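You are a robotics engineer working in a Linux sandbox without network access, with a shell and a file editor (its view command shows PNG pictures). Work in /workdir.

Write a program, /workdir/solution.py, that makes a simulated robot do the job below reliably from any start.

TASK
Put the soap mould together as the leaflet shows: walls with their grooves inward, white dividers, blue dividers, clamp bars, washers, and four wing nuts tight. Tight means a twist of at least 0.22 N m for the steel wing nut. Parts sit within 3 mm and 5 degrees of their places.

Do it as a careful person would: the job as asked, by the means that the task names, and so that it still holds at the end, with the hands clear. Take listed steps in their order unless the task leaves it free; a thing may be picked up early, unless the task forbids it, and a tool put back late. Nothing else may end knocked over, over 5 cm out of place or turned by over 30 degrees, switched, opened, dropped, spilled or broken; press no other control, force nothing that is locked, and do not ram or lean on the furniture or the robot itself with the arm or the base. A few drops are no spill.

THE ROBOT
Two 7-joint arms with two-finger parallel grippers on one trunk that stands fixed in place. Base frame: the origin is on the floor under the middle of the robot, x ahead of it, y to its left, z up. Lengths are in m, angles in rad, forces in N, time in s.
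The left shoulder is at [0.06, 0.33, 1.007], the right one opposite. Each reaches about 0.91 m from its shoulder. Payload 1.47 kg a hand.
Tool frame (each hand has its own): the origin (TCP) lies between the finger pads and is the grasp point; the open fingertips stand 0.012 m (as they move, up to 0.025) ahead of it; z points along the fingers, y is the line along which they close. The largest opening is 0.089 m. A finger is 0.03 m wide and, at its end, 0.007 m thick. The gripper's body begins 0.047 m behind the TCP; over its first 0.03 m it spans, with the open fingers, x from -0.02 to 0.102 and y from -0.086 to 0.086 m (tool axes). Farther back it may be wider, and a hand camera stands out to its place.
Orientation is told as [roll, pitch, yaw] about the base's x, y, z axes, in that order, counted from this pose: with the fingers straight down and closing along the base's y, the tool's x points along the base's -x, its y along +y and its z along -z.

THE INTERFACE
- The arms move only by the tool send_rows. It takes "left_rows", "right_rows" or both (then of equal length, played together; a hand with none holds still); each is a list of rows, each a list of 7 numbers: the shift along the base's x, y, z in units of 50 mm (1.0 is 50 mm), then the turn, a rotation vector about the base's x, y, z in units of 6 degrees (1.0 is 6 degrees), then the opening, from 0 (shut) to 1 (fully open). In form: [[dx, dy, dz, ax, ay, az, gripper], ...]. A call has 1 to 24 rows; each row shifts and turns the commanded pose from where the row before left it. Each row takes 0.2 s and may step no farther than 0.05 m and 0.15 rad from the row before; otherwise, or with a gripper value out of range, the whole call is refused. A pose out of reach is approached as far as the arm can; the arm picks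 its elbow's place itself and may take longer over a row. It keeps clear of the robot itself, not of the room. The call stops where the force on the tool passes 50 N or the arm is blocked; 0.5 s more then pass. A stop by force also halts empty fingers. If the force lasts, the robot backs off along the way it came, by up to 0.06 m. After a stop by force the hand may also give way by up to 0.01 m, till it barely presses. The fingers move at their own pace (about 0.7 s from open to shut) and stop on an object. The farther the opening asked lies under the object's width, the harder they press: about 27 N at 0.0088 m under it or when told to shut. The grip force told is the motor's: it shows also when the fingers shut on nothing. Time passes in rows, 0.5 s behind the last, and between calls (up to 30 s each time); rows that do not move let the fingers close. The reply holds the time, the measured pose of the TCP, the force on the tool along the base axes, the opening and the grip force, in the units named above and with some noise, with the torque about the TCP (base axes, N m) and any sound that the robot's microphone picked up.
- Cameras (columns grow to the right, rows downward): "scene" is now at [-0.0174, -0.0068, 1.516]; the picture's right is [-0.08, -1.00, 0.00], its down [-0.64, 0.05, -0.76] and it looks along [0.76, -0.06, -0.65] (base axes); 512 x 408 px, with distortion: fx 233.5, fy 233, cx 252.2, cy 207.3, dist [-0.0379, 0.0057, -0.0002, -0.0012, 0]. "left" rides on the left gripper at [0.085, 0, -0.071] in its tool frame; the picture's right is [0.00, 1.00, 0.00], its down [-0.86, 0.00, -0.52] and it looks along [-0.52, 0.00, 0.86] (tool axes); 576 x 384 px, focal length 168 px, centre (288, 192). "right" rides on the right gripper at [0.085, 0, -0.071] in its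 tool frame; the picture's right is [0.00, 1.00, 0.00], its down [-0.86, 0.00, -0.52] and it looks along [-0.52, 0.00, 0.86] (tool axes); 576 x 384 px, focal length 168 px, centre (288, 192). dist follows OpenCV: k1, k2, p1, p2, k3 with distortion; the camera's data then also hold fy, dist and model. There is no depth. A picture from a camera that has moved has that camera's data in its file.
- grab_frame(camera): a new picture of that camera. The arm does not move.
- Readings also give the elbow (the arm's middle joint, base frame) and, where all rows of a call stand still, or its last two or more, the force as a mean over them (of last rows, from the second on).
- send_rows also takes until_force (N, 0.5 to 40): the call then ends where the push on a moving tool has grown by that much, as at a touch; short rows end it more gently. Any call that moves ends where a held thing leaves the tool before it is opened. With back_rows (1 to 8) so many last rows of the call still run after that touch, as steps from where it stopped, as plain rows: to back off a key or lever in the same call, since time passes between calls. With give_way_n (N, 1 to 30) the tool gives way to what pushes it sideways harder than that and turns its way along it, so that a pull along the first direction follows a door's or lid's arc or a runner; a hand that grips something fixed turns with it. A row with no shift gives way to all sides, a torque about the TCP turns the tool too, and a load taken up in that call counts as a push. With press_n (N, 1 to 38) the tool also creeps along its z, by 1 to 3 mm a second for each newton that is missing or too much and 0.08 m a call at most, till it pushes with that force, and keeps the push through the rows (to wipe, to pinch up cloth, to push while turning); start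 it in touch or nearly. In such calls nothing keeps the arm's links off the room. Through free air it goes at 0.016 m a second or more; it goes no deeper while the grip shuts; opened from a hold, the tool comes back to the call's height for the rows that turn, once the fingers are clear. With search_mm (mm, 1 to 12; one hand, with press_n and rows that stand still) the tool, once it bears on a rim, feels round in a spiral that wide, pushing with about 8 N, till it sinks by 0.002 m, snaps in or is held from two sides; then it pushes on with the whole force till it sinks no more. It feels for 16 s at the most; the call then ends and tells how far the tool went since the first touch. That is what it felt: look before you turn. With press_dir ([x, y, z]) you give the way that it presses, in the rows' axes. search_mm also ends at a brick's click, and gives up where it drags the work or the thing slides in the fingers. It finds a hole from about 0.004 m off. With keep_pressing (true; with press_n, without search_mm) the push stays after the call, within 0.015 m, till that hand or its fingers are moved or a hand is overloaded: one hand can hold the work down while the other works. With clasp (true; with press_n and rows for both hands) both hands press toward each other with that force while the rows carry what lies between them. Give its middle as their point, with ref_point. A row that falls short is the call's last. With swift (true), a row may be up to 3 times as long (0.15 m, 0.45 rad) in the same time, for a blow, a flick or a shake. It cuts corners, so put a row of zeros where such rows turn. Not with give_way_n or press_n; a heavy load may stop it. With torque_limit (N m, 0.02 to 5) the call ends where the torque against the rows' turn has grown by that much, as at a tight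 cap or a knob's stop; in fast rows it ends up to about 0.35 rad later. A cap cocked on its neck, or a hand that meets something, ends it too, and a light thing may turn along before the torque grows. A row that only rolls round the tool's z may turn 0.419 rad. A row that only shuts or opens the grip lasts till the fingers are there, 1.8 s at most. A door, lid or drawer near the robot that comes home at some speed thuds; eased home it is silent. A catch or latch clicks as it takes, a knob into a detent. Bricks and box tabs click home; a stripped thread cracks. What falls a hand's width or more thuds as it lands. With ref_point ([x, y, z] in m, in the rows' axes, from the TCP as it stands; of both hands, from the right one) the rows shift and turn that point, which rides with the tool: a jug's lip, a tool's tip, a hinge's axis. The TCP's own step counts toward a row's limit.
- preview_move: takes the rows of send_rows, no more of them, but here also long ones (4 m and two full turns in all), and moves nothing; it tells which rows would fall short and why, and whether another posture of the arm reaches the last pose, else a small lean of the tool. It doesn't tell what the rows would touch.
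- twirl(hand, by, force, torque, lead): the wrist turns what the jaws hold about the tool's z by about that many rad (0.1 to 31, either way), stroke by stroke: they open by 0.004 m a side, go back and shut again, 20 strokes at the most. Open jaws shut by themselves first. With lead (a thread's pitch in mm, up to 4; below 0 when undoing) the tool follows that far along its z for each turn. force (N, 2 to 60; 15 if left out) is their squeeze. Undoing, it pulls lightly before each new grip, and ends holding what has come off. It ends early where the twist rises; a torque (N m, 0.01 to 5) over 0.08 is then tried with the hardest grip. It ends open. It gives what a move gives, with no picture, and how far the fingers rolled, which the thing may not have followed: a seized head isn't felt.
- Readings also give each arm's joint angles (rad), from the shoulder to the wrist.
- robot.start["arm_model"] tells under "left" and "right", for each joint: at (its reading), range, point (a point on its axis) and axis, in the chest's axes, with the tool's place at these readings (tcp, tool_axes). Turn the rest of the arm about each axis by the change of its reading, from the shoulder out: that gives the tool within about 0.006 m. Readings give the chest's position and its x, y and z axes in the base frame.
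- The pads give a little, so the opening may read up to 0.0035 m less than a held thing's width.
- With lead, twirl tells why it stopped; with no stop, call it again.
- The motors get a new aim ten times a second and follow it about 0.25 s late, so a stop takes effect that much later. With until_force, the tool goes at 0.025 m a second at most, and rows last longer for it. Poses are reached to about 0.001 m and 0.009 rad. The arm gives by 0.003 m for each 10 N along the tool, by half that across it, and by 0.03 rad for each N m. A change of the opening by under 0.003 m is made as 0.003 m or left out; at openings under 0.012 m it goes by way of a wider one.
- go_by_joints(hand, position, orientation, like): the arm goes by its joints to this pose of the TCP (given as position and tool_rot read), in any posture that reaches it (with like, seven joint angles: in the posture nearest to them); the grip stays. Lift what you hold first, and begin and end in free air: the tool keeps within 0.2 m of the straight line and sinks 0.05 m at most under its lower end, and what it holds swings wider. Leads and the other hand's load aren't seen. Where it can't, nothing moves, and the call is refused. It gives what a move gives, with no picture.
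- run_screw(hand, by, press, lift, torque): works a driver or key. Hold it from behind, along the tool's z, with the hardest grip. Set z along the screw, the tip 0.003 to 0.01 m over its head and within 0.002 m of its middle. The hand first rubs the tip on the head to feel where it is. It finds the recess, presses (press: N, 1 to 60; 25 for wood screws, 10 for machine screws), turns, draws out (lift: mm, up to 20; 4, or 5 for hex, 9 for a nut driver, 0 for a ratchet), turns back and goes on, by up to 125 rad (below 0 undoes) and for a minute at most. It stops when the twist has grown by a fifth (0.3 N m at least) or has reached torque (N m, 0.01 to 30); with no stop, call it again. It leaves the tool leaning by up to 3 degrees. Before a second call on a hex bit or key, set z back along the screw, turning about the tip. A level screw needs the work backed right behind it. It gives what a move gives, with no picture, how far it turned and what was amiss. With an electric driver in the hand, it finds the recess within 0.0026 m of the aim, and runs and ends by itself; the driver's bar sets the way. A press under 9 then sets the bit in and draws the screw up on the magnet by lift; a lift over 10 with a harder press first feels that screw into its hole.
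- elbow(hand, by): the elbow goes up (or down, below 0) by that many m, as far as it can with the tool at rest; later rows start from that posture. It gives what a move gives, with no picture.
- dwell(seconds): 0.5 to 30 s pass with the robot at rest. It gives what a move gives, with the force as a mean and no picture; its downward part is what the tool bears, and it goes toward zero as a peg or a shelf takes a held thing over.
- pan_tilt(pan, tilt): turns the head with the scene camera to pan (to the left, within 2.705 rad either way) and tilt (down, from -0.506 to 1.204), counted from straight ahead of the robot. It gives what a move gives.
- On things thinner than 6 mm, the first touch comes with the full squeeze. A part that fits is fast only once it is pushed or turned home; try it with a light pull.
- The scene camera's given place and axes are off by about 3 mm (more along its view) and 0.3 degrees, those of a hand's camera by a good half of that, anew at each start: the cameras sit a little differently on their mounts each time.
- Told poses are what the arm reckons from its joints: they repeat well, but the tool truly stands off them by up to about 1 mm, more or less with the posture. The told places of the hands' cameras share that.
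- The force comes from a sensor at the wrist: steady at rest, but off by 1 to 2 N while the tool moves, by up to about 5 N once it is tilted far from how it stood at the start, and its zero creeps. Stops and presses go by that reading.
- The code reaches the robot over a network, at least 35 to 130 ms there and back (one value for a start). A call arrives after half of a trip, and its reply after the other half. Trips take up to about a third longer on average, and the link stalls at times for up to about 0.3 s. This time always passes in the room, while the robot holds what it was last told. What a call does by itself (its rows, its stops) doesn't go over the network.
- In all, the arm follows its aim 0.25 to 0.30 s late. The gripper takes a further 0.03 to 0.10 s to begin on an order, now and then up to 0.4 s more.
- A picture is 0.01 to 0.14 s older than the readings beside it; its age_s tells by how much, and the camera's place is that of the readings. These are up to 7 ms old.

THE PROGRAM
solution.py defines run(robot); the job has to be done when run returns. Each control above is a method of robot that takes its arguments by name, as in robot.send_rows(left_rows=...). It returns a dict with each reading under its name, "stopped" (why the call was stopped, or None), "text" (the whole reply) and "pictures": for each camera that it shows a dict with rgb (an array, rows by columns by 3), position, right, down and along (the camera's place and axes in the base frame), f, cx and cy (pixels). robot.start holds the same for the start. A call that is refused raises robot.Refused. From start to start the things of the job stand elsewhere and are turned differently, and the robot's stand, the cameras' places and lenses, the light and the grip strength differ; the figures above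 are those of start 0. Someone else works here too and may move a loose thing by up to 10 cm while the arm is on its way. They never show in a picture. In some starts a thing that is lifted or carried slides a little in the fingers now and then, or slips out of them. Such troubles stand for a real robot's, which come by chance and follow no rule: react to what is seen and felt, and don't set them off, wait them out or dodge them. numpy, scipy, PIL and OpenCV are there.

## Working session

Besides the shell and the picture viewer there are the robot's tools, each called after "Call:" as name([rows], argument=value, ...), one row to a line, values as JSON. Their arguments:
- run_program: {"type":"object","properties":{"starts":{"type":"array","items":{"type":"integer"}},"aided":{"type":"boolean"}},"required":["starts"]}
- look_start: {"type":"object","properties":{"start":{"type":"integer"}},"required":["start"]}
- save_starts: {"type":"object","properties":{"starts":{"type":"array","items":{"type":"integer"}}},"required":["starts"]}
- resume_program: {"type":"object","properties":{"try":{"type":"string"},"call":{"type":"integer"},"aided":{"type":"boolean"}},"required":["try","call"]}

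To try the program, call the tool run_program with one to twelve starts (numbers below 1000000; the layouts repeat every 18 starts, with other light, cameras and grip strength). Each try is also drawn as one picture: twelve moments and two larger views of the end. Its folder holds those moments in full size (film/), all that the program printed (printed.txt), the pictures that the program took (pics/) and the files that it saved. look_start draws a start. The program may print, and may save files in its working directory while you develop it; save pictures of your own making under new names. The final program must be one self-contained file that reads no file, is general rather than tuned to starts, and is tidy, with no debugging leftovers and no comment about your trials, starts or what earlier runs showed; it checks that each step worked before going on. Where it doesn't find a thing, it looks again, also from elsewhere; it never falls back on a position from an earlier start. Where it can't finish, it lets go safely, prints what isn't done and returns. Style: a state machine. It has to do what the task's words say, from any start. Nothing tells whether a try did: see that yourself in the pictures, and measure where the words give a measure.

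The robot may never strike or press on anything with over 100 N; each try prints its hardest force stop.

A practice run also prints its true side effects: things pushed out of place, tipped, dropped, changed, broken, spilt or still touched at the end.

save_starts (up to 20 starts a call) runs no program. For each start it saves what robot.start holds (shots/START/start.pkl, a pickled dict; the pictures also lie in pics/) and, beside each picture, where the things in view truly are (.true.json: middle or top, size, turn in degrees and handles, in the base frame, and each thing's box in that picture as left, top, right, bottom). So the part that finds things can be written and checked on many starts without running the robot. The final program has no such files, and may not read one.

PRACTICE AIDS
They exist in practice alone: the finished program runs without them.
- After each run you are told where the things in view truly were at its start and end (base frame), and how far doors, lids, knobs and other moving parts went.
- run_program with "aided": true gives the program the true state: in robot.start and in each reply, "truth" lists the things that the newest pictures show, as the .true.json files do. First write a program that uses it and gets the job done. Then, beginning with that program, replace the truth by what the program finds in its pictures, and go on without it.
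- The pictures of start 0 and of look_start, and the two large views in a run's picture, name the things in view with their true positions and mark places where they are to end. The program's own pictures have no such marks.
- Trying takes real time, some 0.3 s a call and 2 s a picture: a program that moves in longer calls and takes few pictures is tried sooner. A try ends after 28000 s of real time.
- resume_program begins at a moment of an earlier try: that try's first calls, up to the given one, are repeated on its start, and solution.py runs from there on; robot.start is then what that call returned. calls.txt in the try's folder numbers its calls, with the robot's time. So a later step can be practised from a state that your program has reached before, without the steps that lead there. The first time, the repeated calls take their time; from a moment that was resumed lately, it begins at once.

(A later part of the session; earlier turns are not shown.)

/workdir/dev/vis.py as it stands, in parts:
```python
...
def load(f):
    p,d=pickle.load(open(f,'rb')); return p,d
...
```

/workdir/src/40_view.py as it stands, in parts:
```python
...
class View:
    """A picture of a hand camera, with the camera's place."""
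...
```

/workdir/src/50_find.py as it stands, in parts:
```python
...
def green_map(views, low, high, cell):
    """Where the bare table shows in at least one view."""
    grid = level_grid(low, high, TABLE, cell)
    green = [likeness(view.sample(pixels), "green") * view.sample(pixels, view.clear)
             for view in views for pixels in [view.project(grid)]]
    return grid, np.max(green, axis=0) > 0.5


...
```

Call:
run_program(starts=[18,19,27,20])

```text
start 18: the program ran to its end; ended at 1275 s after 782 calls; force stops 0; side effects: none; picture: runs/016_start18/film.png
truly, at the start (base frame, m): mould base middle [0.763, -0.046, 0.789], turned -93.0 degrees; long mould wall middle [0.716, 0.149, 0.762], turned 176.0 degrees; short mould wall middle [0.739, 0.264, 0.762], turned 161.0 degrees; clamp bar middle [0.48, -0.011, 0.747], turned -98.0 degrees; long mould wall middle [0.727, 0.201, 0.762], turned 178.0 degrees; short mould wall middle [0.783, 0.348, 0.762], turned -176.0 degrees; clamp bar middle [0.6, 0.009, 0.747], turned -101.0 degrees; long white divider middle [0.754, -0.291, 0.775], turned -20.0 degrees; long white divider middle [0.74, -0.329, 0.775], turned -20.0 degrees; short blue divider middle [0.727, -0.366, 0.775], turned -20.0 degrees; short blue divider middle [0.713, -0.404, 0.775], turned -20.0 degrees; short blue divider middle [0.7, -0.442, 0.775], turned -20.0 degrees; thick washer middle [0.506, 0.335, 0.752], turned -98.0 degrees; thick washer middle [0.564, 0.327, 0.752], turned -98.0 degrees; thick washer middle [0.498, 0.276, 0.752], turned -98.0 degrees; thick washer middle [0.555, 0.268, 0.752], turned -98.0 degrees
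truly, at the end (base frame, m): mould base middle [0.507, -0.004, 0.789], turned -91.0 degrees; long mould wall middle [0.426, -0.003, 0.782], turned -91.0 degrees; short mould wall middle [0.504, -0.104, 0.782], turned -1.0 degrees; clamp bar middle [0.506, -0.121, 0.812], turned 179.0 degrees; long mould wall middle [0.587, -0.004, 0.783], turned 89.0 degrees; short mould wall middle [0.509, 0.096, 0.783], turned 179.0 degrees; clamp bar middle [0.509, 0.115, 0.813], turned 179.0 degrees; long white divider middle [0.482, -0.003, 0.787], turned 88.0 degrees; long white divider middle [0.53, -0.004, 0.787], turned 88.0 degrees; short blue divider middle [0.505, -0.051, 0.787], turned -1.0 degrees; short blue divider middle [0.508, 0.044, 0.788], turned -1.0 degrees; short blue divider middle [0.507, -0.004, 0.787], turned -1.0 degrees; thick washer middle [0.505, 0.331, 0.752], turned -112.0 degrees; thick washer middle [0.585, -0.123, 0.824], turned -131.0 degrees; thick washer middle [0.498, 0.273, 0.752], turned -97.0 degrees; thick washer middle [0.556, 0.267, 0.752], turned -97.0 degrees
Setback: the washer is not where it was.
Setback: the washer is not where it was.
Setback: the washer is not where it was.
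Setback: the washer is not where it was.
Setback: the washer is not where it was.
Setback: the washer is not where it was.
Setback: the washer is not where it was.
Setback: the washer is not where it was.
Setback: the washer is not where it was.
Setback: the washer is not where it was.
Setback: the washer is not where it was.
Setback: the washer is not where it was.
Setback: the washer is not where it was.
Not done: far left washer, near right washer, near left washer, far right wing nut, far left wing nut, near right wing nut, near left wing nut.

start 19: the program ran to its end; ended at 816 s after 394 calls; force stops 0; side effects: none; picture: runs/016_start19/film.png
truly, at the start (base frame, m): mould base middle [0.755, -0.035, 0.789], turned -100.0 degrees; long mould wall middle [0.738, 0.165, 0.762], turned 178.0 degrees; short mould wall middle [0.687, 0.272, 0.762], turned -175.0 degrees; clamp bar middle [0.52, -0.001, 0.747], turned -82.0 degrees; long mould wall middle [0.73, 0.217, 0.762], turned 176.0 degrees; short mould wall middle [0.866, 0.318, 0.762], turned 160.0 degrees; clamp bar middle [0.593, 0.003, 0.747], turned -90.0 degrees; long white divider middle [0.789, -0.307, 0.775], turned -35.0 degrees; long white divider middle [0.766, -0.339, 0.775], turned -35.0 degrees; short blue divider middle [0.743, -0.372, 0.775], turned -35.0 degrees; short blue divider middle [0.72, -0.405, 0.775], turned -35.0 degrees; short blue divider middle [0.697, -0.437, 0.775], turned -35.0 degrees; thick washer middle [0.495, 0.332, 0.752], turned -94.0 degrees; thick washer middle [0.553, 0.328, 0.752], turned -94.0 degrees; thick washer middle [0.491, 0.272, 0.752], turned -94.0 degrees; thick washer middle [0.549, 0.268, 0.752], turned -94.0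 degrees
truly, at the end (base frame, m): mould base middle [0.504, 0.001, 0.788], turned -90.0 degrees; long mould wall middle [0.424, 0.0, 0.78], turned -90.0 degrees; short mould wall middle [0.505, -0.1, 0.782], turned 0.0 degrees; clamp bar middle [0.58, -0.569, 0.747], turned 90.0 degrees; long mould wall middle [0.585, 0.0, 0.783], turned 90.0 degrees; short mould wall middle [0.539, 0.492, 0.762], turned -91.0 degrees; clamp bar middle [0.501, -0.49, 0.747], turned 90.0 degrees; long white divider middle [0.789, -0.307, 0.775], turned -35.0 degrees; long white divider middle [0.766, -0.339, 0.775], turned -35.0 degrees; short blue divider middle [0.743, -0.372, 0.775], turned -35.0 degrees; short blue divider middle [0.72, -0.405, 0.775], turned -35.0 degrees; short blue divider middle [0.697, -0.437, 0.775], turned -35.0 degrees; thick washer middle [0.495, 0.332, 0.752], turned -94.0 degrees; thick washer middle [0.553, 0.328, 0.752], turned -94.0 degrees; thick washer middle [0.491, 0.272, 0.752], turned -94.0 degrees; steel wing nut middle [0.529, -0.199, 0.759], turned -83.0 degrees
Setback: the mould is not where it was.
Setback: the mould is not where it was.
Setback: the short wall is not where it was.
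Setback: the short wall is not where it was.
Setback: the short wall is not where it was.
Setback: the short wall is not where it was.
Setback: the short wall is not where it was.
Not done: left short wall, far white divider, near white divider, middle blue divider, left blue divider, right blue divider, left clamp bar, right clamp bar, far right washer, far left washer, near right washer, near left washer, far right wing nut, far left wing nut, near right wing nut, near left wing nut.

start 27: the program ran to its end; ended at 1240 s after 693 calls; force stops 0; side effects: none; picture: runs/016_start27/film.png
truly, at the start (base frame, m): mould base middle [0.722, -0.045, 0.789], turned -91.0 degrees; long mould wall middle [0.684, 0.142, 0.762], turned 176.0 degrees; short mould wall middle [0.702, 0.257, 0.762], turned -179.0 degrees; clamp bar middle [0.51, -0.117, 0.747], turned -75.0 degrees; long mould wall middle [0.646, 0.205, 0.762], turned -174.0 degrees; short mould wall middle [0.716, 0.361, 0.762], turned 159.0 degrees; clamp bar middle [0.582, -0.05, 0.747], turned -90.0 degrees; long white divider middle [0.734, -0.305, 0.775], turned 30.0 degrees; long white divider middle [0.754, -0.34, 0.775], turned 30.0 degrees; short blue divider middle [0.774, -0.374, 0.775], turned 30.0 degrees; short blue divider middle [0.794, -0.409, 0.775], turned 30.0 degrees; short blue divider middle [0.814, -0.444, 0.775], turned 30.0 degrees; thick washer middle [0.533, 0.382, 0.752], turned -106.0 degrees; thick washer middle [0.589, 0.366, 0.752], turned -106.0 degrees; thick washer middle [0.517, 0.325, 0.752], turned -106.0 degrees; thick washer middle [0.572, 0.309, 0.752], turned -106.0 degrees
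truly, at the end (base frame, m): mould base middle [0.505, -0.003, 0.789], turned -91.0 degrees; long mould wall middle [0.425, -0.001, 0.782], turned -91.0 degrees; short mould wall middle [0.503, -0.103, 0.782], turned -2.0 degrees; clamp bar middle [0.503, -0.12, 0.812], turned 178.0 degrees; long mould wall middle [0.586, -0.005, 0.783], turned 89.0 degrees; short mould wall middle [0.509, 0.097, 0.783], turned 178.0 degrees; clamp bar middle [0.509, 0.116, 0.813], turned 179.0 degrees; long white divider middle [0.53, -0.003, 0.788], turned 88.0 degrees; long white divider middle [0.482, -0.002, 0.787], turned 88.0 degrees; short blue divider middle [0.508, 0.045, 0.788], turned -2.0 degrees; short blue divider middle [0.506, -0.002, 0.787], turned -2.0 degrees; short blue divider middle [0.505, -0.05, 0.787], turned -2.0 degrees; thick washer middle [0.533, 0.382, 0.752], turned -106.0 degrees; thick washer middle [0.589, 0.366, 0.752], turned -106.0 degrees; thick washer middle [0.517, 0.323, 0.752], turned -112.0 degrees; thick washer middle [0.572, 0.308, 0.752], turned -106.0 degrees
Setback: the fingers met something at the clamp bar.
Setback: the fingers met something at the clamp bar.
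Setback: the fingers met something at the clamp bar.
Setback: the fingers met something at the clamp bar.
Setback: the washer is not where it was.
Setback: the washer is not where it was.
Setback: the washer is not where it was.
Setback: the washer is not where it was.
Setback: the washer is not where it was.
Setback: the washer is not where it was.
Setback: the washer is not where it was.
Not done: far right washer, far left washer, near right washer, near left washer, far right wing nut, far left wing nut, near right wing nut, near left wing nut.

start 20: the program ran to its end; ended at 990 s after 513 calls; force stops 0; side effects: none; picture: runs/016_start20/film.png
truly, at the start (base frame, m): mould base middle [0.759, -0.053, 0.789], turned -88.0 degrees; long mould wall middle [0.61, 0.153, 0.762], turned 176.0 degrees; short mould wall middle [0.748, 0.278, 0.762], turned 175.0 degrees; clamp bar middle [0.498, -0.121, 0.747], turned -92.0 degrees; long mould wall middle [0.739, 0.205, 0.762], turned -178.0 degrees; short mould wall middle [0.717, 0.361, 0.762], turned -160.0 degrees; clamp bar middle [0.574, -0.095, 0.747], turned -85.0 degrees; long white divider middle [0.783, -0.306, 0.775], turned -18.0 degrees; long white divider middle [0.77, -0.344, 0.775], turned -18.0 degrees; short blue divider middle [0.758, -0.382, 0.775], turned -18.0 degrees; short blue divider middle [0.745, -0.42, 0.775], turned -18.0 degrees; short blue divider middle [0.733, -0.458, 0.775], turned -18.0 degrees; thick washer middle [0.49, 0.29, 0.752], turned -94.0 degrees; thick washer middle [0.548, 0.286, 0.752], turned -94.0 degrees; thick washer middle [0.486, 0.23, 0.752], turned -94.0 degrees; thick washer middle [0.544, 0.226, 0.752], turned -94.0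 degrees
truly, at the end (base frame, m): mould base middle [0.502, 0.0, 0.788], turned -91.0 degrees; long mould wall middle [0.423, 0.001, 0.78], turned -90.0 degrees; short mould wall middle [0.503, -0.101, 0.781], turned -1.0 degrees; clamp bar middle [0.581, -0.532, 0.747], turned 90.0 degrees; long mould wall middle [0.583, -0.001, 0.783], turned 89.0 degrees; short mould wall middle [0.505, 0.1, 0.782], turned 179.0 degrees; clamp bar middle [0.501, -0.53, 0.747], turned 90.0 degrees; long white divider middle [0.783, -0.306, 0.775], turned -18.0 degrees; long white divider middle [0.77, -0.344, 0.775], turned -18.0 degrees; short blue divider middle [0.758, -0.382, 0.775], turned -18.0 degrees; short blue divider middle [0.745, -0.42, 0.775], turned -18.0 degrees; short blue divider middle [0.733, -0.458, 0.775], turned -18.0 degrees; thick washer middle [0.49, 0.29, 0.752], turned -94.0 degrees; thick washer middle [0.548, 0.286, 0.752], turned -94.0 degrees; thick washer middle [0.486, 0.23, 0.752], turned -94.0 degrees; thick washer middle [0.544, 0.226, 0.752], turned -94.0 degrees
Setback: the far long wall does not go in.
Setback: the mould is not where it was.
Setback: the mould is not where it was.
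Setback: the mould is not where it was.
Setback: the mould is not where it was.
Setback: the mould is not where it was.
Setback: the mould is not where it was.
Setback: the mould is not where it was.
Not done: left short wall, far white divider, near white divider, middle blue divider, left blue divider, right blue divider, left clamp bar, right clamp bar, far right washer, far left washer, near right washer, near left washer, far right wing nut, far left wing nut, near right wing nut, near left wing nut.
```

```bash
cd /workdir; for d in runs/016*; do echo $d; cat $d/printed.txt; done
```

```text
runs/016_start18
Setback: the washer is not where it was.
Setback: the washer is not where it was.
Setback: the washer is not where it was.
Setback: the washer is not where it was.
Setback: the washer is not where it was.
Setback: the washer is not where it was.
Setback: the washer is not where it was.
Setback: the washer is not where it was.
Setback: the washer is not where it was.
Setback: the washer is not where it was.
Setback: the washer is not where it was.
Setback: the washer is not where it was.
Setback: the washer is not where it was.
Not done: far left washer, near right washer, near left washer, far right wing nut, far left wing nut, near right wing nut, near left wing nut.
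runs/016_start19
Setback: the mould is not where it was.
Setback: the mould is not where it was.
Setback: the short wall is not where it was.
Setback: the short wall is not where it was.
Setback: the short wall is not where it was.
Setback: the short wall is not where it was.
Setback: the short wall is not where it was.
Not done: left short wall, far white divider, near white divider, middle blue divider, left blue divider, right blue divider, left clamp bar, right clamp bar, far right washer, far left washer, near right washer, near left washer, far right wing nut, far left wing nut, near right wing nut, near left wing nut.
runs/016_start20
Setback: the far long wall does not go in.
Setback: the mould is not where it was.
Setback: the mould is not where it was.
Setback: the mould is not where it was.
Setback: the mould is not where it was.
Setback: the mould is not where it was.
Setback: the mould is not where it was.
Setback: the mould is not where it was.
Not done: left short wall, far white divider, near white divider, middle blue divider, left blue divider, right blue divider, left clamp bar, right clamp bar, far right washer, far left washer, near right washer, near left washer, far right wing nut, far left wing nut, near right wing nut, near left wing nut.
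runs/016_start27
Setback: the fingers met something at the clamp bar.
Setback: the fingers met something at the clamp bar.
Setback: the fingers met something at the clamp bar.
Setback: the fingers met something at the clamp bar.
Setback: the washer is not where it was.
Setback: the washer is not where it was.
Setback: the washer is not where it was.
Setback: the washer is not where it was.
Setback: the washer is not where it was.
Setback: the washer is not where it was.
Setback: the washer is not where it was.
Not done: far right washer, far left washer, near right washer, near left washer, far right wing nut, far left wing nut, near right wing nut, near left wing nut.
```

```bash
cd /workdir; W=170 ./lg 016_start20 200 | sed -n '1,200p' | grep -v 'untwist\|  seen\|gripped' | sed -n 1,75p
```

```text
[38 64s] calibrated left <0.4,-0.7,0.2 r -0.0,-0.1,0.07> 0.96
[49 86s] calibrated right <-0.3,0.9,-0.0 r -0.1,0.0,0.12> 0.9
[49 86s] mould (759.6,-52.5,740.0 -88.28) moved <-0.1,-0.4,0.0 r 0.0,0.0,-0.13>  m=0.85 n=1319
[49 86s] way ['(759.6,-52.5,740.0 -88.28)', '(500.0,0.0,740.0 -90.00)'] [0.0, 1.0, 1.0, 1.0, 0.0, 0.0] 0.02
[50 121s] pick long wall (610.4,153.6,740.0 176.42) left grip <0.0,0.0,46.0 r 0.0,180.0,0.00> to (560.0,490.0,740.0 -120.00) 2.0
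[60 136s]   in hand <-0.9,0.9,-0.2 r 0.0,0.1,-0.12>  m=0.63 n=45 0.0199
[61 138s]   set down touch@6 <-0.8,0.5,-0.3 r 0.1,0.1,-0.29> [0.2, 0.1, -0.4]
[64 141s] way ['(759.6,-52.5,740.0 -88.28)', '(500.0,0.0,740.0 -90.00)'] [0.0, 1.0, 1.0, 0.0, 0.0, 0.0] 0.02
[65 145s] pick clamp bar (574.0,-94.9,740.0 94.78) right grip <0.0,0.0,28.0 r 180.0,-0.0,0.00> to (500.0,-530.0,740.0 -90.00) 4.7
[76 163s]   in hand <-0.9,-0.5,-0.1 r -0.0,-0.0,-0.04>  m=0.57 n=80 0.0319
[77 165s]   set down touch@6 <-0.4,0.3,-0.2 r -0.0,-0.0,0.03> [-0.2, -0.1, 0.7]
[80 168s] way ['(759.6,-52.5,740.0 -88.28)', '(500.0,0.0,740.0 -90.00)'] [0.0, 1.0, 0.0, 0.0, 0.0, 0.0] 0.02
[80 168s] pick clamp bar (497.7,-120.4,740.0 87.39) right grip <0.0,0.0,28.0 r 180.0,-0.0,0.00> to (580.0,-530.0,740.0 -90.00) 4.6
[92 191s]   in hand <-0.8,-1.2,-0.3 r -0.0,0.0,-0.08>  m=0.52 n=79 0.0319
[93 193s]   set down touch@6 <0.8,0.6,-0.3 r 0.1,0.1,-0.20> [0.0, -0.1, 0.4]
[96 196s] way ['(759.6,-52.5,740.0 -88.28)', '(500.0,0.0,740.0 -90.00)'] [0.0, 0.0, 0.0, 0.0, 0.0, 0.0] 0.02
[99 204s] mould (760.1,-52.4,740.0 -88.28) moved <-0.1,0.5,0.0 r 0.0,0.0,0.00>  m=0.99 n=177
[103 211s] mould (759.6,-52.4,740.0 -88.21) moved <0.0,-0.5,0.0 r 0.0,0.0,0.07>  m=0.79 n=304
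[108 229s] slid None [1.3, -0.9, 0.4] [1.3, 0.0, 0.4]
[113 236s] mould (502.6,-0.1,740.0 -90.46) moved <-0.3,-0.4,0.0 r 0.0,0.0,-0.94>  m=0.92 n=173
[113 236s] pick long wall (739.5,205.5,740.0 -178.36) left grip <0.0,0.0,46.0 r 0.0,180.0,0.00> to (582.9,-0.8,759.6 89.54) 2.4
[123 251s]   in hand <1.5,-0.2,-0.7 r -0.0,-0.1,0.04>  m=0.71 n=46 0.0199
[123 251s] mould (503.9,0.0,740.0 -90.56) moved <-0.2,1.2,0.0 r 0.0,0.0,-0.11>  m=0.71 n=106
[124 252s]   hover <0.3,0.1,82.7 r -0.1,-0.1,-0.20> [0.3, -0.3, -1.1]
[125 253s]   down touch@5 <-0.1,0.1,78.4 r -0.1,-0.2,-0.31> [-0.6, -0.1, 0.2]
[128 255s]   in hand <-0.2,-0.2,0.3 r 0.0,-0.1,-0.02>  m=0.71 n=46 0.0199
[128 255s] mould (503.8,-0.1,740.0 -90.68) moved <0.2,-0.1,0.0 r 0.0,0.0,-0.12>  m=0.75 n=107
[129 256s]   hover <0.7,0.7,82.3 r 0.1,0.0,0.47> [0.0, 0.2, -1.5]
[130 258s]   down touch@5 <-0.1,0.1,78.4 r 0.1,0.2,0.65> [-0.2, 0.1, -0.6]
[133 259s]   in hand <0.1,-0.2,-0.1 r -0.0,0.0,-0.01>  m=0.69 n=46 0.0199
[133 259s] mould (504.1,0.0,740.0 -90.47) moved <-0.2,0.3,0.0 r 0.0,0.0,0.21>  m=0.78 n=105
[134 260s]   hover <0.2,0.4,81.3 r 0.1,0.1,-0.44> [0.1, -0.5, -1.2]
[135 262s]   down touch@5 <0.7,0.5,78.0 r 0.1,-0.4,-0.67> [-0.9, 0.1, -0.2]
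[138 263s]   in hand <-0.0,0.3,-0.1 r 0.0,-0.1,-0.01>  m=0.73 n=46 0.0199
[138 263s] mould (503.8,-0.0,740.0 -90.66) moved <0.1,-0.3,0.0 r 0.0,0.0,-0.19>  m=0.81 n=106
[139 264s]   hover <0.1,-0.7,82.3 r -0.1,0.2,0.44> [-0.3, -0.4, -1.5]
[140 266s]   down touch@5 <-0.1,0.0,78.3 r -0.1,0.2,0.67> [-0.3, -0.4, -0.6]
[141 266s] TROUBLE the far long wall does not go in
[143 272s]   in hand <-0.8,0.6,0.3 r 0.0,0.0,-0.00>  m=0.72 n=46 0.0199
[144 274s]   set down touch@6 <-1.2,0.1,-0.6 r -0.0,0.2,-0.40> [-0.1, -0.1, 0.0]
[170 302s] survey (501.9,0.1,740.0 -90.57) m=0.76 n=1285
[170 302s] mould (501.9,0.1,740.0 -90.56) moved <0.0,0.0,0.0 r 0.0,0.0,0.01>  m=0.76 n=1285
[173 338s] pick long wall (681.7,471.9,740.0 -135.24) left grip <0.0,0.0,46.0 r 0.0,180.0,0.00> to (582.2,-0.7,759.6 89.44) 3.1
[183 352s]   in hand <2.1,-0.7,-0.3 r 0.0,-0.2,0.09>  m=0.74 n=46 0.0199
[183 352s] mould (503.4,-0.2,740.0 -90.44) moved <0.3,1.5,0.0 r 0.0,0.0,0.12>  m=0.80 n=88
[184 353s]   hover <0.5,0.3,82.7 r -0.0,-0.0,-0.09> [0.0, -0.3, -1.3]
[186 360s]   down None <0.2,0.2,0.3 r -0.1,-0.0,-0.09> [-0.6, 0.3, 2.6]
[192 369s] mould (504.5,0.3,740.0 -90.65) moved <-0.5,1.0,0.0 r 0.0,0.0,-0.21>  m=0.81 n=225
[192 369s]   seated far long wall <-0.1,1.3,0.2 r 0.0,-0.0,0.12>  m=0.94 n=250
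[192 369s] pick long wall (560.8,490.6,740.0 -120.09) left grip <0.0,0.0,46.0 r 0.0,180.0,0.00> to (424.2,1.2,759.6 -90.65) 6.1
[202 385s]   in hand <0.2,0.5,0.2 r -0.0,-0.0,-0.08>  m=0.59 n=45 0.0199
[202 385s] mould (504.5,-0.5,740.0 -90.62) moved <0.8,0.0,0.0 r 0.0,0.0,0.04>  m=0.96 n=191
[203 386s]   hover <0.5,0.6,82.2 r -0.1,-0.2,-0.19> [-0.3, -0.5, -1.7]
[204 388s]   down touch@5 <0.2,-1.0,73.7 r -0.1,-0.1,-0.07> [-1.3, -0.1, -1.4]
[207 389s]   in hand <-0.1,0.0,0.2 r 0.0,0.0,-0.04>  m=0.59 n=45 0.0199
[207 389s] mould (504.5,-0.2,740.0 -90.61) moved <-0.3,0.1,0.0 r 0.0,0.0,0.01>  m=0.94 n=188
[208 391s]   hover <-0.3,1.3,83.3 r 0.1,0.2,-0.12> [-0.3, -0.2, -1.4]
[209 392s]   down touch@5 <0.3,1.8,77.2 r 0.1,0.1,-0.12> [-0.7, 0.4, 0.5]
[212 394s]   in hand <0.1,-0.4,-0.1 r -0.0,-0.1,-0.02>  m=0.59 n=45 0.0199
[212 394s] mould (504.2,-0.4,740.0 -90.56) moved <0.2,-0.3,0.0 r 0.0,0.0,0.05>  m=0.98 n=193
[213 395s]   hover <-0.9,-1.1,82.3 r -0.0,-0.0,0.33> [0.1, -0.2, -1.1]
[215 402s]   down None <-0.8,-0.8,-1.0 r -0.0,0.2,0.33> [-0.3, 0.1, -0.1]
[221 410s] mould (504.4,-0.0,740.0 -90.73) moved <-0.3,0.1,0.0 r 0.0,0.0,-0.17>  m=0.80 n=347
[221 410s]   seated near long wall <0.3,-1.1,-1.8 r -0.0,0.1,0.30>  m=0.93 n=208
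[221 410s] pick short wall (748.5,279.1,740.0 174.96) left grip <0.0,0.0,46.0 r 0.0,180.0,0.00> to (503.1,-100.0,759.6 -0.73) 4.8
[232 428s]   in hand <0.6,0.5,-0.1 r -0.0,-0.0,-0.07>  m=0.47 n=21 0.012
[232 428s] mould (503.7,-0.9,740.0 -90.60) moved <0.8,-0.7,0.0 r 0.0,0.0,0.13>  m=0.72 n=267
[233 429s]   hover <0.4,0.5,48.0 r -0.1,-0.1,0.01> [0.3, 0.1, -0.1]
[234 433s]   down None <1.3,-0.4,-0.4 r 0.0,-0.7,0.13> [-1.0, 1.1, 3.9]
[241 444s] mould (504.8,-0.1,740.0 -90.63) moved <-0.8,1.1,0.0 r 0.0,0.0,-0.03>  m=0.68 n=621
[241 444s]   seated right short wall <0.4,-0.6,-0.3 r 0.0,-0.1,0.14>  m=0.87 n=117
[241 444s] pick short wall (718.4,361.7,740.0 -159.75) left grip <0.0,0.0,46.0 r 0.0,180.0,0.00> to (505.8,99.9,759.6 179.37) 1.5
[251 459s]   in hand <0.7,-0.3,-0.1 r -0.0,-0.0,-0.05>  m=0.62 n=19 0.012
[251 459s] mould (504.4,0.9,740.0 -91.14) moved <-1.0,-0.3,0.0 r 0.0,0.0,-0.51>  m=0.40 n=309
[251 459s] TROUBLE the mould is not where it was
```

```bash
cd /workdir; for s in 18 19 27; do echo == $s; W=170 ./lg 016_start$s 2000 | grep -v untwist | grep -B5 TROUBLE | head -${N:-22} ; done; echo;  W=170 ./lg 016_start19 2000 | grep -v untwist | tail -7; W=170 ./lg 016_start27 2000 | grep -v untwist | tail -6
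```

```text
== 18
[323 566s] pick washer (563.5,327.9,748.0 -0.00) left grip <0.0,0.0,26.7 r 180.0,-0.0,0.00> to (585.1,-121.6,819.1 -30.88) 1.8
[325 568s]   seen <-0.5,-0.8,0.0 r 0.0,0.0,0.00>  m=0.97 n=36
[327 570s]   seen <0.6,0.0,0.0 r 0.0,0.0,0.00>  m=0.97 n=36
[329 572s]   gripped 0.0216 <-0.4,-0.7,-0.2 r -0.2,-0.1,-0.21> [-0.2, 0.3, 0.2]
[330 572s]   seen <0.0,-0.2,0.0 r 0.0,0.0,-0.00>  m=0.47 n=18
[330 572s] TROUBLE the washer is not where it was
--
[356 616s] pick washer (563.7,327.7,748.0 0.00) left grip <0.0,0.0,26.7 r 180.0,-0.0,0.00> to (585.0,-121.8,819.1 -30.91) 1.9
[358 618s]   seen <-0.1,-0.3,0.0 r 0.0,0.0,0.00>  m=0.97 n=36
[360 620s]   seen <0.1,-0.0,0.0 r 0.0,0.0,0.00>  m=0.97 n=36
[362 623s]   gripped 0.0216 <0.5,-0.6,0.2 r -0.3,-0.0,0.02> [0.2, 0.2, 0.3]
[363 623s]   seen <0.3,-0.1,0.0 r 0.0,0.0,-0.00>  m=0.37 n=17
[363 623s] TROUBLE the washer is not where it was
--
[393 673s] pick washer (506.1,335.9,748.0 0.00) left grip <0.0,0.0,26.7 r 180.0,-0.0,0.00> to (585.1,-121.9,819.1 -30.84) 2.0
[395 675s]   seen <0.2,-0.5,0.0 r 0.0,0.0,0.00>  m=0.97 n=36
[397 677s]   seen <0.0,-0.1,0.0 r 0.0,0.0,0.00>  m=0.97 n=36
[399 679s]   gripped 0.0216 <0.1,-0.3,-0.7 r 0.1,0.0,0.02> [-0.1, 0.3, 1.9]
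[400 679s]   seen <-0.2,-0.2,0.0 r 0.0,0.0,-0.00>  m=0.42 n=19
[400 679s] TROUBLE the washer is not where it was
--
[430 730s] pick washer (564.1,327.9,748.0 -0.00) left grip <0.0,0.0,26.7 r 180.0,-0.0,0.00> to (585.2,-121.8,819.1 -30.87) 1.9
== 19
[157 313s]   seen <0.1,-0.3,0.0 r 0.0,0.0,0.08>  m=0.87 n=74
[159 316s]   gripped 0.0119 <0.0,-0.2,0.6 r 0.0,0.1,-0.00> [-0.6, 0.1, 1.4]
[160 316s]   seen <0.5,0.4,0.0 r 0.0,0.0,-0.06>  m=0.84 n=30
[163 324s]   in hand <-0.6,-0.3,-0.1 r -0.0,-0.1,0.20>  m=0.83 n=31 0.0119
[163 324s] mould (505.2,2.2,740.0 -89.97) moved <-1.8,-0.4,0.0 r 0.0,0.0,-0.03>  m=0.44 n=314
[163 324s] TROUBLE the mould is not where it was
--
[201 405s]   seen <0.0,0.1,0.0 r 0.0,0.0,0.03>  m=0.80 n=74
[203 408s]   gripped 0.0119 <-0.3,0.4,0.1 r -0.1,-0.1,0.12> [0.0, 0.1, 0.2]
[204 408s]   seen <-2.4,-0.4,0.0 r 0.0,0.0,0.10>  m=0.55 n=20
[207 415s]   in hand <3.2,0.5,-0.0 r 0.0,0.0,-0.20>  m=0.64 n=19 0.0119
[207 415s] mould (505.4,2.0,740.0 -89.91) moved <-1.2,-1.0,0.0 r 0.0,0.0,0.13>  m=0.34 n=324
[207 415s] TROUBLE the mould is not where it was
--
[241 492s] pick short wall (539.9,491.5,740.0 -89.92) left grip <0.0,0.0,46.0 r 0.0,180.0,0.00> to (506.4,100.6,759.6 -179.97) 3.4
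[243 496s]   seen <-0.0,-0.1,0.0 r 0.0,0.0,-0.22>  m=0.89 n=74
[245 498s]   seen <-0.0,-0.1,0.0 r 0.0,0.0,-0.03>  m=0.83 n=74
[247 501s]   gripped 0.0119 <0.1,0.2,-0.0 r 0.1,0.0,0.01> [-0.2, 0.1, 0.0]
[248 501s]   seen <1.3,-0.3,0.0 r 0.0,0.0,0.11>  m=0.48 n=19
[248 501s] TROUBLE the short wall is not where it was
--
[276 567s] pick short wall (539.5,491.3,740.0 -90.08) left grip <0.0,0.0,46.0 r 0.0,180.0,0.00> to (506.2,100.7,759.6 -180.00) 3.4
== 27
[80 166s]   seen <0.8,0.1,0.0 r 0.0,0.0,-0.12>  m=0.89 n=96
[80 166s] way ['(721.7,-45.0,740.0 -91.37)', '(500.0,0.0,740.0 -90.00)'] [0.0, 1.0, 0.0, 0.0, 0.0, 0.0] 0.02
[80 166s] pick clamp bar (581.9,-50.2,740.0 90.16) right grip <0.0,0.0,28.0 r 180.0,-0.0,0.00> to (580.0,-550.0,740.0 -90.00) 4.5
[83 174s]   seen <0.7,0.3,0.0 r 0.0,0.0,-0.09>  m=0.93 n=96
[85 176s]   seen <0.1,-0.4,0.0 r 0.0,0.0,0.00>  m=0.84 n=96
[86 178s] TROUBLE the fingers met something at the clamp bar
--
[110 206s] mould (721.6,-44.9,740.0 -91.39) moved <-0.0,-0.0,0.0 r 0.0,0.0,0.00>  m=0.81 n=1429
[110 206s] way ['(721.6,-44.9,740.0 -91.39)', '(500.0,0.0,740.0 -90.00)'] [0.0, 0.0, 1.0, 0.0, 0.0, 0.0] 0.02
[110 206s] pick clamp bar (581.7,-50.2,740.0 90.07) right grip <0.0,0.0,28.0 r 180.0,-0.0,0.00> to (580.0,-550.0,740.0 -90.00) 4.5
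[112 240s]   seen <0.3,-0.0,0.0 r 0.0,0.0,-0.03>  m=0.92 n=96
[114 242s]   seen <0.7,-0.2,0.0 r 0.0,0.0,0.02>  m=0.86 n=96
[115 243s] TROUBLE the fingers met something at the clamp bar
--
[141 274s] mould (721.8,-45.2,740.0 -91.38) moved <-0.0,0.0,0.0 r 0.0,0.0,-0.00>  m=0.84 n=1384
[141 274s] way ['(721.8,-45.2,740.0 -91.38)', '(500.0,0.0,740.0 -90.00)'] [0.0, 0.0, 0.0, 1.0, 0.0, 0.0] 0.02
[141 274s] pick clamp bar (582.0,-50.2,740.0 90.12) right grip <0.0,0.0,28.0 r 180.0,-0.0,0.00> to (580.0,-550.0,740.0 -90.00) 4.5
[143 308s]   seen <1.1,0.3,0.0 r 0.0,0.0,-0.08>  m=0.96 n=96
[145 310s]   seen <-0.3,-0.1,0.0 r 0.0,0.0,0.01>  m=0.83 n=96
[146 311s] TROUBLE the fingers met something at the clamp bar
--
[170 339s] mould (721.8,-44.9,740.0 -91.35) moved <-0.0,0.0,0.0 r 0.0,0.0,0.00>  m=0.83 n=1386

[382 766s] mould (506.4,0.5,740.0 -89.98) moved <0.1,-0.0,0.0 r 0.0,0.0,0.01>  m=0.59 n=2687
[385 803s] pick short wall (538.9,491.8,740.0 -90.82) left grip <0.0,0.0,46.0 r 0.0,180.0,0.00> to (506.4,100.5,759.6 -179.98) 3.4
[387 806s]   seen <-0.1,-0.1,0.0 r 0.0,0.0,-0.27>  m=0.83 n=74
[389 808s]   seen <0.0,-0.0,0.0 r 0.0,0.0,0.02>  m=0.77 n=74
[391 811s]   gripped 0.0119 <0.3,-0.1,0.4 r 0.1,-0.1,0.02> [-0.2, -0.4, -0.7]
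[392 811s]   seen <-1.6,-0.2,0.0 r 0.0,0.0,0.06>  m=0.49 n=20
[392 811s] TROUBLE the short wall is not where it was
[684 1230s] pick washer (516.9,321.7,748.0 -0.00) left grip <0.0,0.0,26.7 r 180.0,-0.0,0.00> to (582.3,-122.2,819.1 -31.32) 1.0
[686 1232s]   seen <-0.1,0.2,0.0 r 0.0,0.0,-0.00>  m=0.97 n=36
[688 1234s]   seen <-0.0,-0.0,0.0 r 0.0,0.0,-0.00>  m=0.97 n=36
[690 1236s]   gripped 0.0203 <-0.2,-0.3,-0.5 r -0.0,-0.1,-0.09> [-0.3, -0.4, 0.1]
[691 1236s]   seen <-0.3,-0.0,0.0 r 0.0,0.0,-0.00>  m=0.30 n=16
[691 1236s] TROUBLE the washer is not where it was
```

```bash
cd /workdir; cat > tmp/e1.py <<'E'
import pickle,numpy as np,cv2
exec(open('/workdir/dev/tools.py').read())
for s in range(18):
    p=pickle.load(open(f'shots/{s}/start.pkl','rb'))['pictures']
    out=[]
    for side in ('left','right'):
        v=View(p[side],0.089,side,np.eye(4))
        grid,bare=green_map([v],(0.36,-0.5),(0.5,0.5),0.001)
        xs=[grid[r,np.argmax(bare[r]),0] for r in range(0,1000,10) if bare[r].any() and not bare[r,0]]
        out.append((len(xs),np.percentile(xs,[10,30]).round(3).tolist() if xs else None))
    print(s,out)
E
python tmp/e1.py
```

```text
0 [(95, [0.401, 0.42]), (99, [0.395, 0.422])]
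1 [(95, [0.418, 0.429]), (98, [0.393, 0.422])]
2 [(100, [0.383, 0.419]), (98, [0.385, 0.423])]
3 [(99, [0.381, 0.407]), (98, [0.411, 0.424])]
4 [(96, [0.373, 0.399]), (96, [0.39, 0.418])]
5 [(87, [0.418, 0.424]), (99, [0.411, 0.428])]
6 [(99, [0.382, 0.418]), (98, [0.388, 0.423])]
7 [(97, [0.383, 0.418]), (98, [0.404, 0.425])]
8 [(99, [0.384, 0.419]), (99, [0.414, 0.429])]
9 [(97, [0.383, 0.419]), (74, [0.384, 0.423])]
10 [(100, [0.403, 0.425]), (97, [0.403, 0.426])]
11 [(94, [0.384, 0.411]), (99, [0.405, 0.425])]
12 [(98, [0.403, 0.421]), (98, [0.39, 0.42])]
13 [(100, [0.407, 0.425]), (99, [0.409, 0.424])]
14 [(95, [0.414, 0.428]), (98, [0.408, 0.422])]
15 [(100, [0.402, 0.424]), (99, [0.411, 0.427])]
16 [(99, [0.382, 0.421]), (99, [0.388, 0.423])]
17 [(99, [0.383, 0.416]), (99, [0.392, 0.426])]
```

```bash
cd /workdir && wc -l src/*.py dev/*.py && cat src/10_head.py src/20_arm.py
```

```text
   54 src/10_head.py
  195 src/20_arm.py
   69 src/30_shapes.py
  170 src/40_view.py
  145 src/50_find.py
  171 src/60_plan.py
  538 src/70_job.py
   28 dev/c1.py
   47 dev/e1.py
   32 dev/e2.py
   79 dev/e3.py
   38 dev/e4.py
   56 dev/hooks.py
   48 dev/lib0.py
   23 dev/n1.py
   29 dev/n2.py
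    2 dev/sub.py
   65 dev/tools.py
   31 dev/vis.py
 1820 total
import contextlib
import itertools

import cv2
import numpy as np
from scipy import ndimage
from scipy.optimize import linear_sum_assignment
from scipy.spatial.transform import Rotation

MM = 0.001
DEG = np.pi / 180
UP = np.array([0.0, 0.0, 1.0])


class Trouble(Exception):
    """A step did not work; the state machine looks again and tries anew."""


def wrap(angle, period=2 * np.pi):
    return (angle + period / 2) % period - period / 2


def turn(vector):
    return Rotation.from_rotvec(np.asarray(vector, float)).as_matrix()


def frame(position, rotation=np.eye(3)):
    pose = np.eye(4)
    pose[:3, :3], pose[:3, 3] = rotation, position
    return pose


def flat(x, y, z, yaw=0.0):
    return frame((x, y, z), turn(UP * yaw))


def raised(pose, by):
    return flat(0, 0, by) @ pose


def apply(pose, points):
    return np.asarray(points, float) @ pose[:3, :3].T + pose[:3, 3]


def inverse(pose):
    return frame(-pose[:3, :3].T @ pose[:3, 3], pose[:3, :3].T)


def heading(pose):
    return np.arctan2(pose[1, 0], pose[0, 0])


def rotation_between(start, end):
    return Rotation.from_matrix(end[:3, :3] @ start[:3, :3].T).as_rotvec()


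# --------------------------------------------------------------------------- arms

POINTING_DOWN = np.diag([-1.0, 1.0, -1.0])
FULL_OPENING = 0.089
FINGERTIP = 0.025               # how far the nearly shut fingers stand ahead of the TCP
SHOULDER = {"left": np.array([0.06, 0.33, 1.007]), "right": np.array([0.06, -0.33, 1.007])}
WRIST_REACH = 0.649             # shoulder to wrist, stretched
WRIST_BACK, WRIST_ASIDE = 0.247, 0.076
SPARE_REACH = 0.007


def tool(position, yaw, lean=0.0):
    """A tool pose. The camera is on the side yaw + 180 degrees; lean raises that side."""
    return frame(position, turn(UP * yaw) @ turn((0, lean, 0)) @ POINTING_DOWN)


def tool_yaw(pose):
    return np.arctan2(-pose[0, 1], pose[1, 1])


class Link:
    """The robot and its newest readings."""

    def __init__(self, robot):
        self.robot = robot
        self.readings = robot.start
        self.count = CALL0  #DEV

    def call(self, control, **arguments):
        self.count += 1  #DEV
        try:
            reply = getattr(self.robot, control)(**arguments)
        except self.robot.Refused as refusal:
            raise Trouble(f"{control} was refused: {refusal}") from None
        trace(self, control, arguments, reply)  #DEV
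        if "left_position" in reply:
            self.readings = reply
        return reply


class Arm:
    """One arm, moved by absolute tool poses."""

    def __init__(self, link, side):
        self.link, self.side = link, side
        self.outward = 1 if side == "left" else -1
        self.aim = self.pose
        self.opening = self.width

    def reading(self, name):
        return self.link.readings[f"{self.side}_{name}"]

    @property
    def pose(self):
        rotation = Rotation.from_euler("xyz", self.reading("tool_rot")).as_matrix()
        return frame(self.reading("position"), rotation @ POINTING_DOWN)

    @property
    def position(self):
        return np.array(self.reading("position"))

    @property
    def width(self):
        return self.reading("width")

    @property
    def force(self):
        return np.array(self.reading("contact_force"))

    def spare_reach(self, pose):
        """How far the arm is from being stretched at this pose."""
        axis = pose[:3, 2]
        span = pose[:3, 3] - WRIST_BACK * axis - SHOULDER[self.side]
        along = span @ axis
        across = np.linalg.norm(span - along * axis) - WRIST_ASIDE
        return WRIST_REACH - np.hypot(along, across)

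    def wrist_angle(self, pose):
        """The last joint's place at this pose, from 0 to 2 pi; both ends are out of its range."""
        span = pose[:3, 3] - WRIST_BACK * pose[:3, 2] - SHOULDER[self.side]
        return (tool_yaw(pose) - np.arctan2(span[1], span[0])) % (2 * np.pi)

    def yaw_change(self, goal):
        """The turn to the goal's yaw that keeps the last joint within its range."""
        now = np.pi + self.outward * self.reading("joint angles")[6]
        rough = self.wrist_angle(goal) - now
        return rough + wrap(tool_yaw(goal) - tool_yaw(self.aim) - rough)

    def within_reach(self, pose):
        """The pose, drawn toward the shoulder as far as is needed to reach it."""
        inward = (SHOULDER[self.side] - pose[:3, 3]) * (1, 1, 0)
        while self.spare_reach(pose) < SPARE_REACH:
            pose = frame(pose[:3, 3] + 0.005 * inward, pose[:3, :3])
        return pose

    def path(self, goal, step, swing=0.14, spin=None, start=None):
        """Poses from the start, or the present aim, to the goal, a row apart."""
        start = self.aim if start is None else start
        spin = self.yaw_change(goal) if spin is None else spin
        shift = goal[:3, 3] - start[:3, 3]
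        tilt = Rotation.from_matrix(start[:3, :3].T @ turn(-UP * spin) @ goal[:3, :3]).as_rotvec()
        count = int(np.ceil(max(1, np.linalg.norm(shift) / step, np.hypot(spin, np.linalg.norm(tilt)) / swing)))
        return [frame(start[:3, 3] + shift * part, turn(UP * spin * part) @ start[:3, :3] @ turn(tilt * part))
                for part in np.arange(1, count + 1) / count]

    def arch(self, goal, height, step=0.04):
        """A path that rises to a height, crosses over and comes down on the goal."""
        rise, fall = (self.within_reach(raised(pose, max(0.0, height - pose[2, 3]))) for pose in (self.aim, goal))
        poses = self.path(rise, step, spin=0.0) if self.aim[2, 3] < height else []
        poses += self.path(fall, step, start=poses[-1] if poses else None)
        return poses + self.path(goal, 0.6 * step, spin=0.0, start=fall)

    def rows(self, poses):
        rows = []
        for before, after in zip([self.aim] + poses, poses):
            shift, rotation = after[:3, 3] - before[:3, 3], rotation_between(before, after)
            rows.append([*map(float, shift / 0.05), *map(float, rotation / (6 * DEG)),
                         float(np.clip(self.opening / FULL_OPENING, 0, 1))])
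        return rows

    def move(self, goal, step=0.04, swing=0.14, spin=None, **stops):
        """Go straight to a pose. Returns why the arm stopped early, or None."""
        return follow({self: self.path(goal, step, swing, spin)}, **stops)

    def trim(self, goal, step, **stops):
        """Go to a pose close by."""
        return self.move(goal, step, spin=wrap(tool_yaw(goal) - tool_yaw(self.aim)), **stops)

    def spin(self, angle, swing, **stops):
        return self.move(frame(self.aim[:3, 3], turn(UP * angle) @ self.aim[:3, :3]), swing=swing, spin=angle, **stops)

    def twist_holds(self, least):
        """Whether the clockwise twist on the tool is at least so much, as the median of several readings."""
        twists = [self.reading("ft_torque")[2]]
        while len(twists) < 5 and np.median(twists) > 0.8 * least:
            self.link.call("dwell", seconds=0.5)
            twists.append(self.reading("ft_torque")[2])
        note("      ", twists) if len(twists) > 1 else None  #DEV
        return np.median(twists) >= least

    def shift(self, by, step=0.02, **stops):
        goal = frame(self.aim[:3, 3] + by, self.aim[:3, :3])
        return self.move(goal, step, spin=0.0, **stops)

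    def travel(self, goal, height, step=0.04):
        """Go to a pose through free air."""
        stopped = follow({self: self.arch(goal, height, step)})
        if stopped:
            raise Trouble(f"the {self.side} arm stopped on its way: {stopped}")

    def untwist(self):
        """Bring the elbow back on top, as a twisted shoulder runs into its stop on a long reach."""
        if abs(self.reading("joint angles")[2]) > 0.6:
            pose = self.within_reach(raised(self.aim, max(0.0, 0.95 - self.aim[2, 3])))
            self.move(pose, spin=0.0)
            x, y, _ = pose[:3, 3] - SHOULDER[self.side]
            like = [-self.outward * np.arctan2(y, x), 0.3, 0, 2, 0, 0.9, self.outward * (self.wrist_angle(pose) - np.pi)]
            orientation = Rotation.from_matrix(pose[:3, :3] @ POINTING_DOWN).as_euler("xyz")
            before = self.reading("joint angles")  #DEV
            self.link.call("go_by_joints", hand=self.side, position=pose[:3, 3].tolist(), orientation=orientation.tolist(),
                           like=list(map(float, like)))
            note("untwist", self.side, before, self.reading("joint angles"), brief(inverse(pose) @ self.pose))  #DEV

    def grip(self, opening):
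        self.opening = opening
        follow({self: [self.aim]})
        return self.width

    def anchor(self):
        """In free air the measured pose scatters about the true aim by half a servo step."""
        pose = self.pose
        offset = np.clip(0.7 * (self.aim[:3, 3] - pose[:3, 3]), -0.6 * MM, 0.6 * MM)
        twist = np.clip(0.7 * rotation_between(pose, self.aim), -0.005, 0.005)
        self.aim = frame(pose[:3, 3] + offset, turn(twist) @ pose[:3, :3])


def follow(paths, **stops):
    """Play the arms' paths together. Returns why they stopped early, or None."""
    length = max(map(len, paths.values()))
    paths = {arm: poses + poses[-1:] * (length - len(poses)) for arm, poses in paths.items()}
    link = next(iter(paths)).link
    for first in range(0, length, 24):
        pieces = {arm: poses[first:first + 24] for arm, poses in paths.items()}
        reply = link.call("send_rows", **{f"{arm.side}_rows": arm.rows(poses) for arm, poses in pieces.items()}, **stops)
        stopped = reply["stopped"] or ("out of reach" if "out of reach" in reply["text"] else None)
        for arm, poses in pieces.items():
            moved = np.linalg.norm(poses[-1][:3, 3] - arm.aim[:3, 3]) > 0.02
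            arm.aim = arm.pose if stopped else poses[-1]
            if moved and not stops:
                arm.anchor()
        if stopped:
            return stopped
    return None
```

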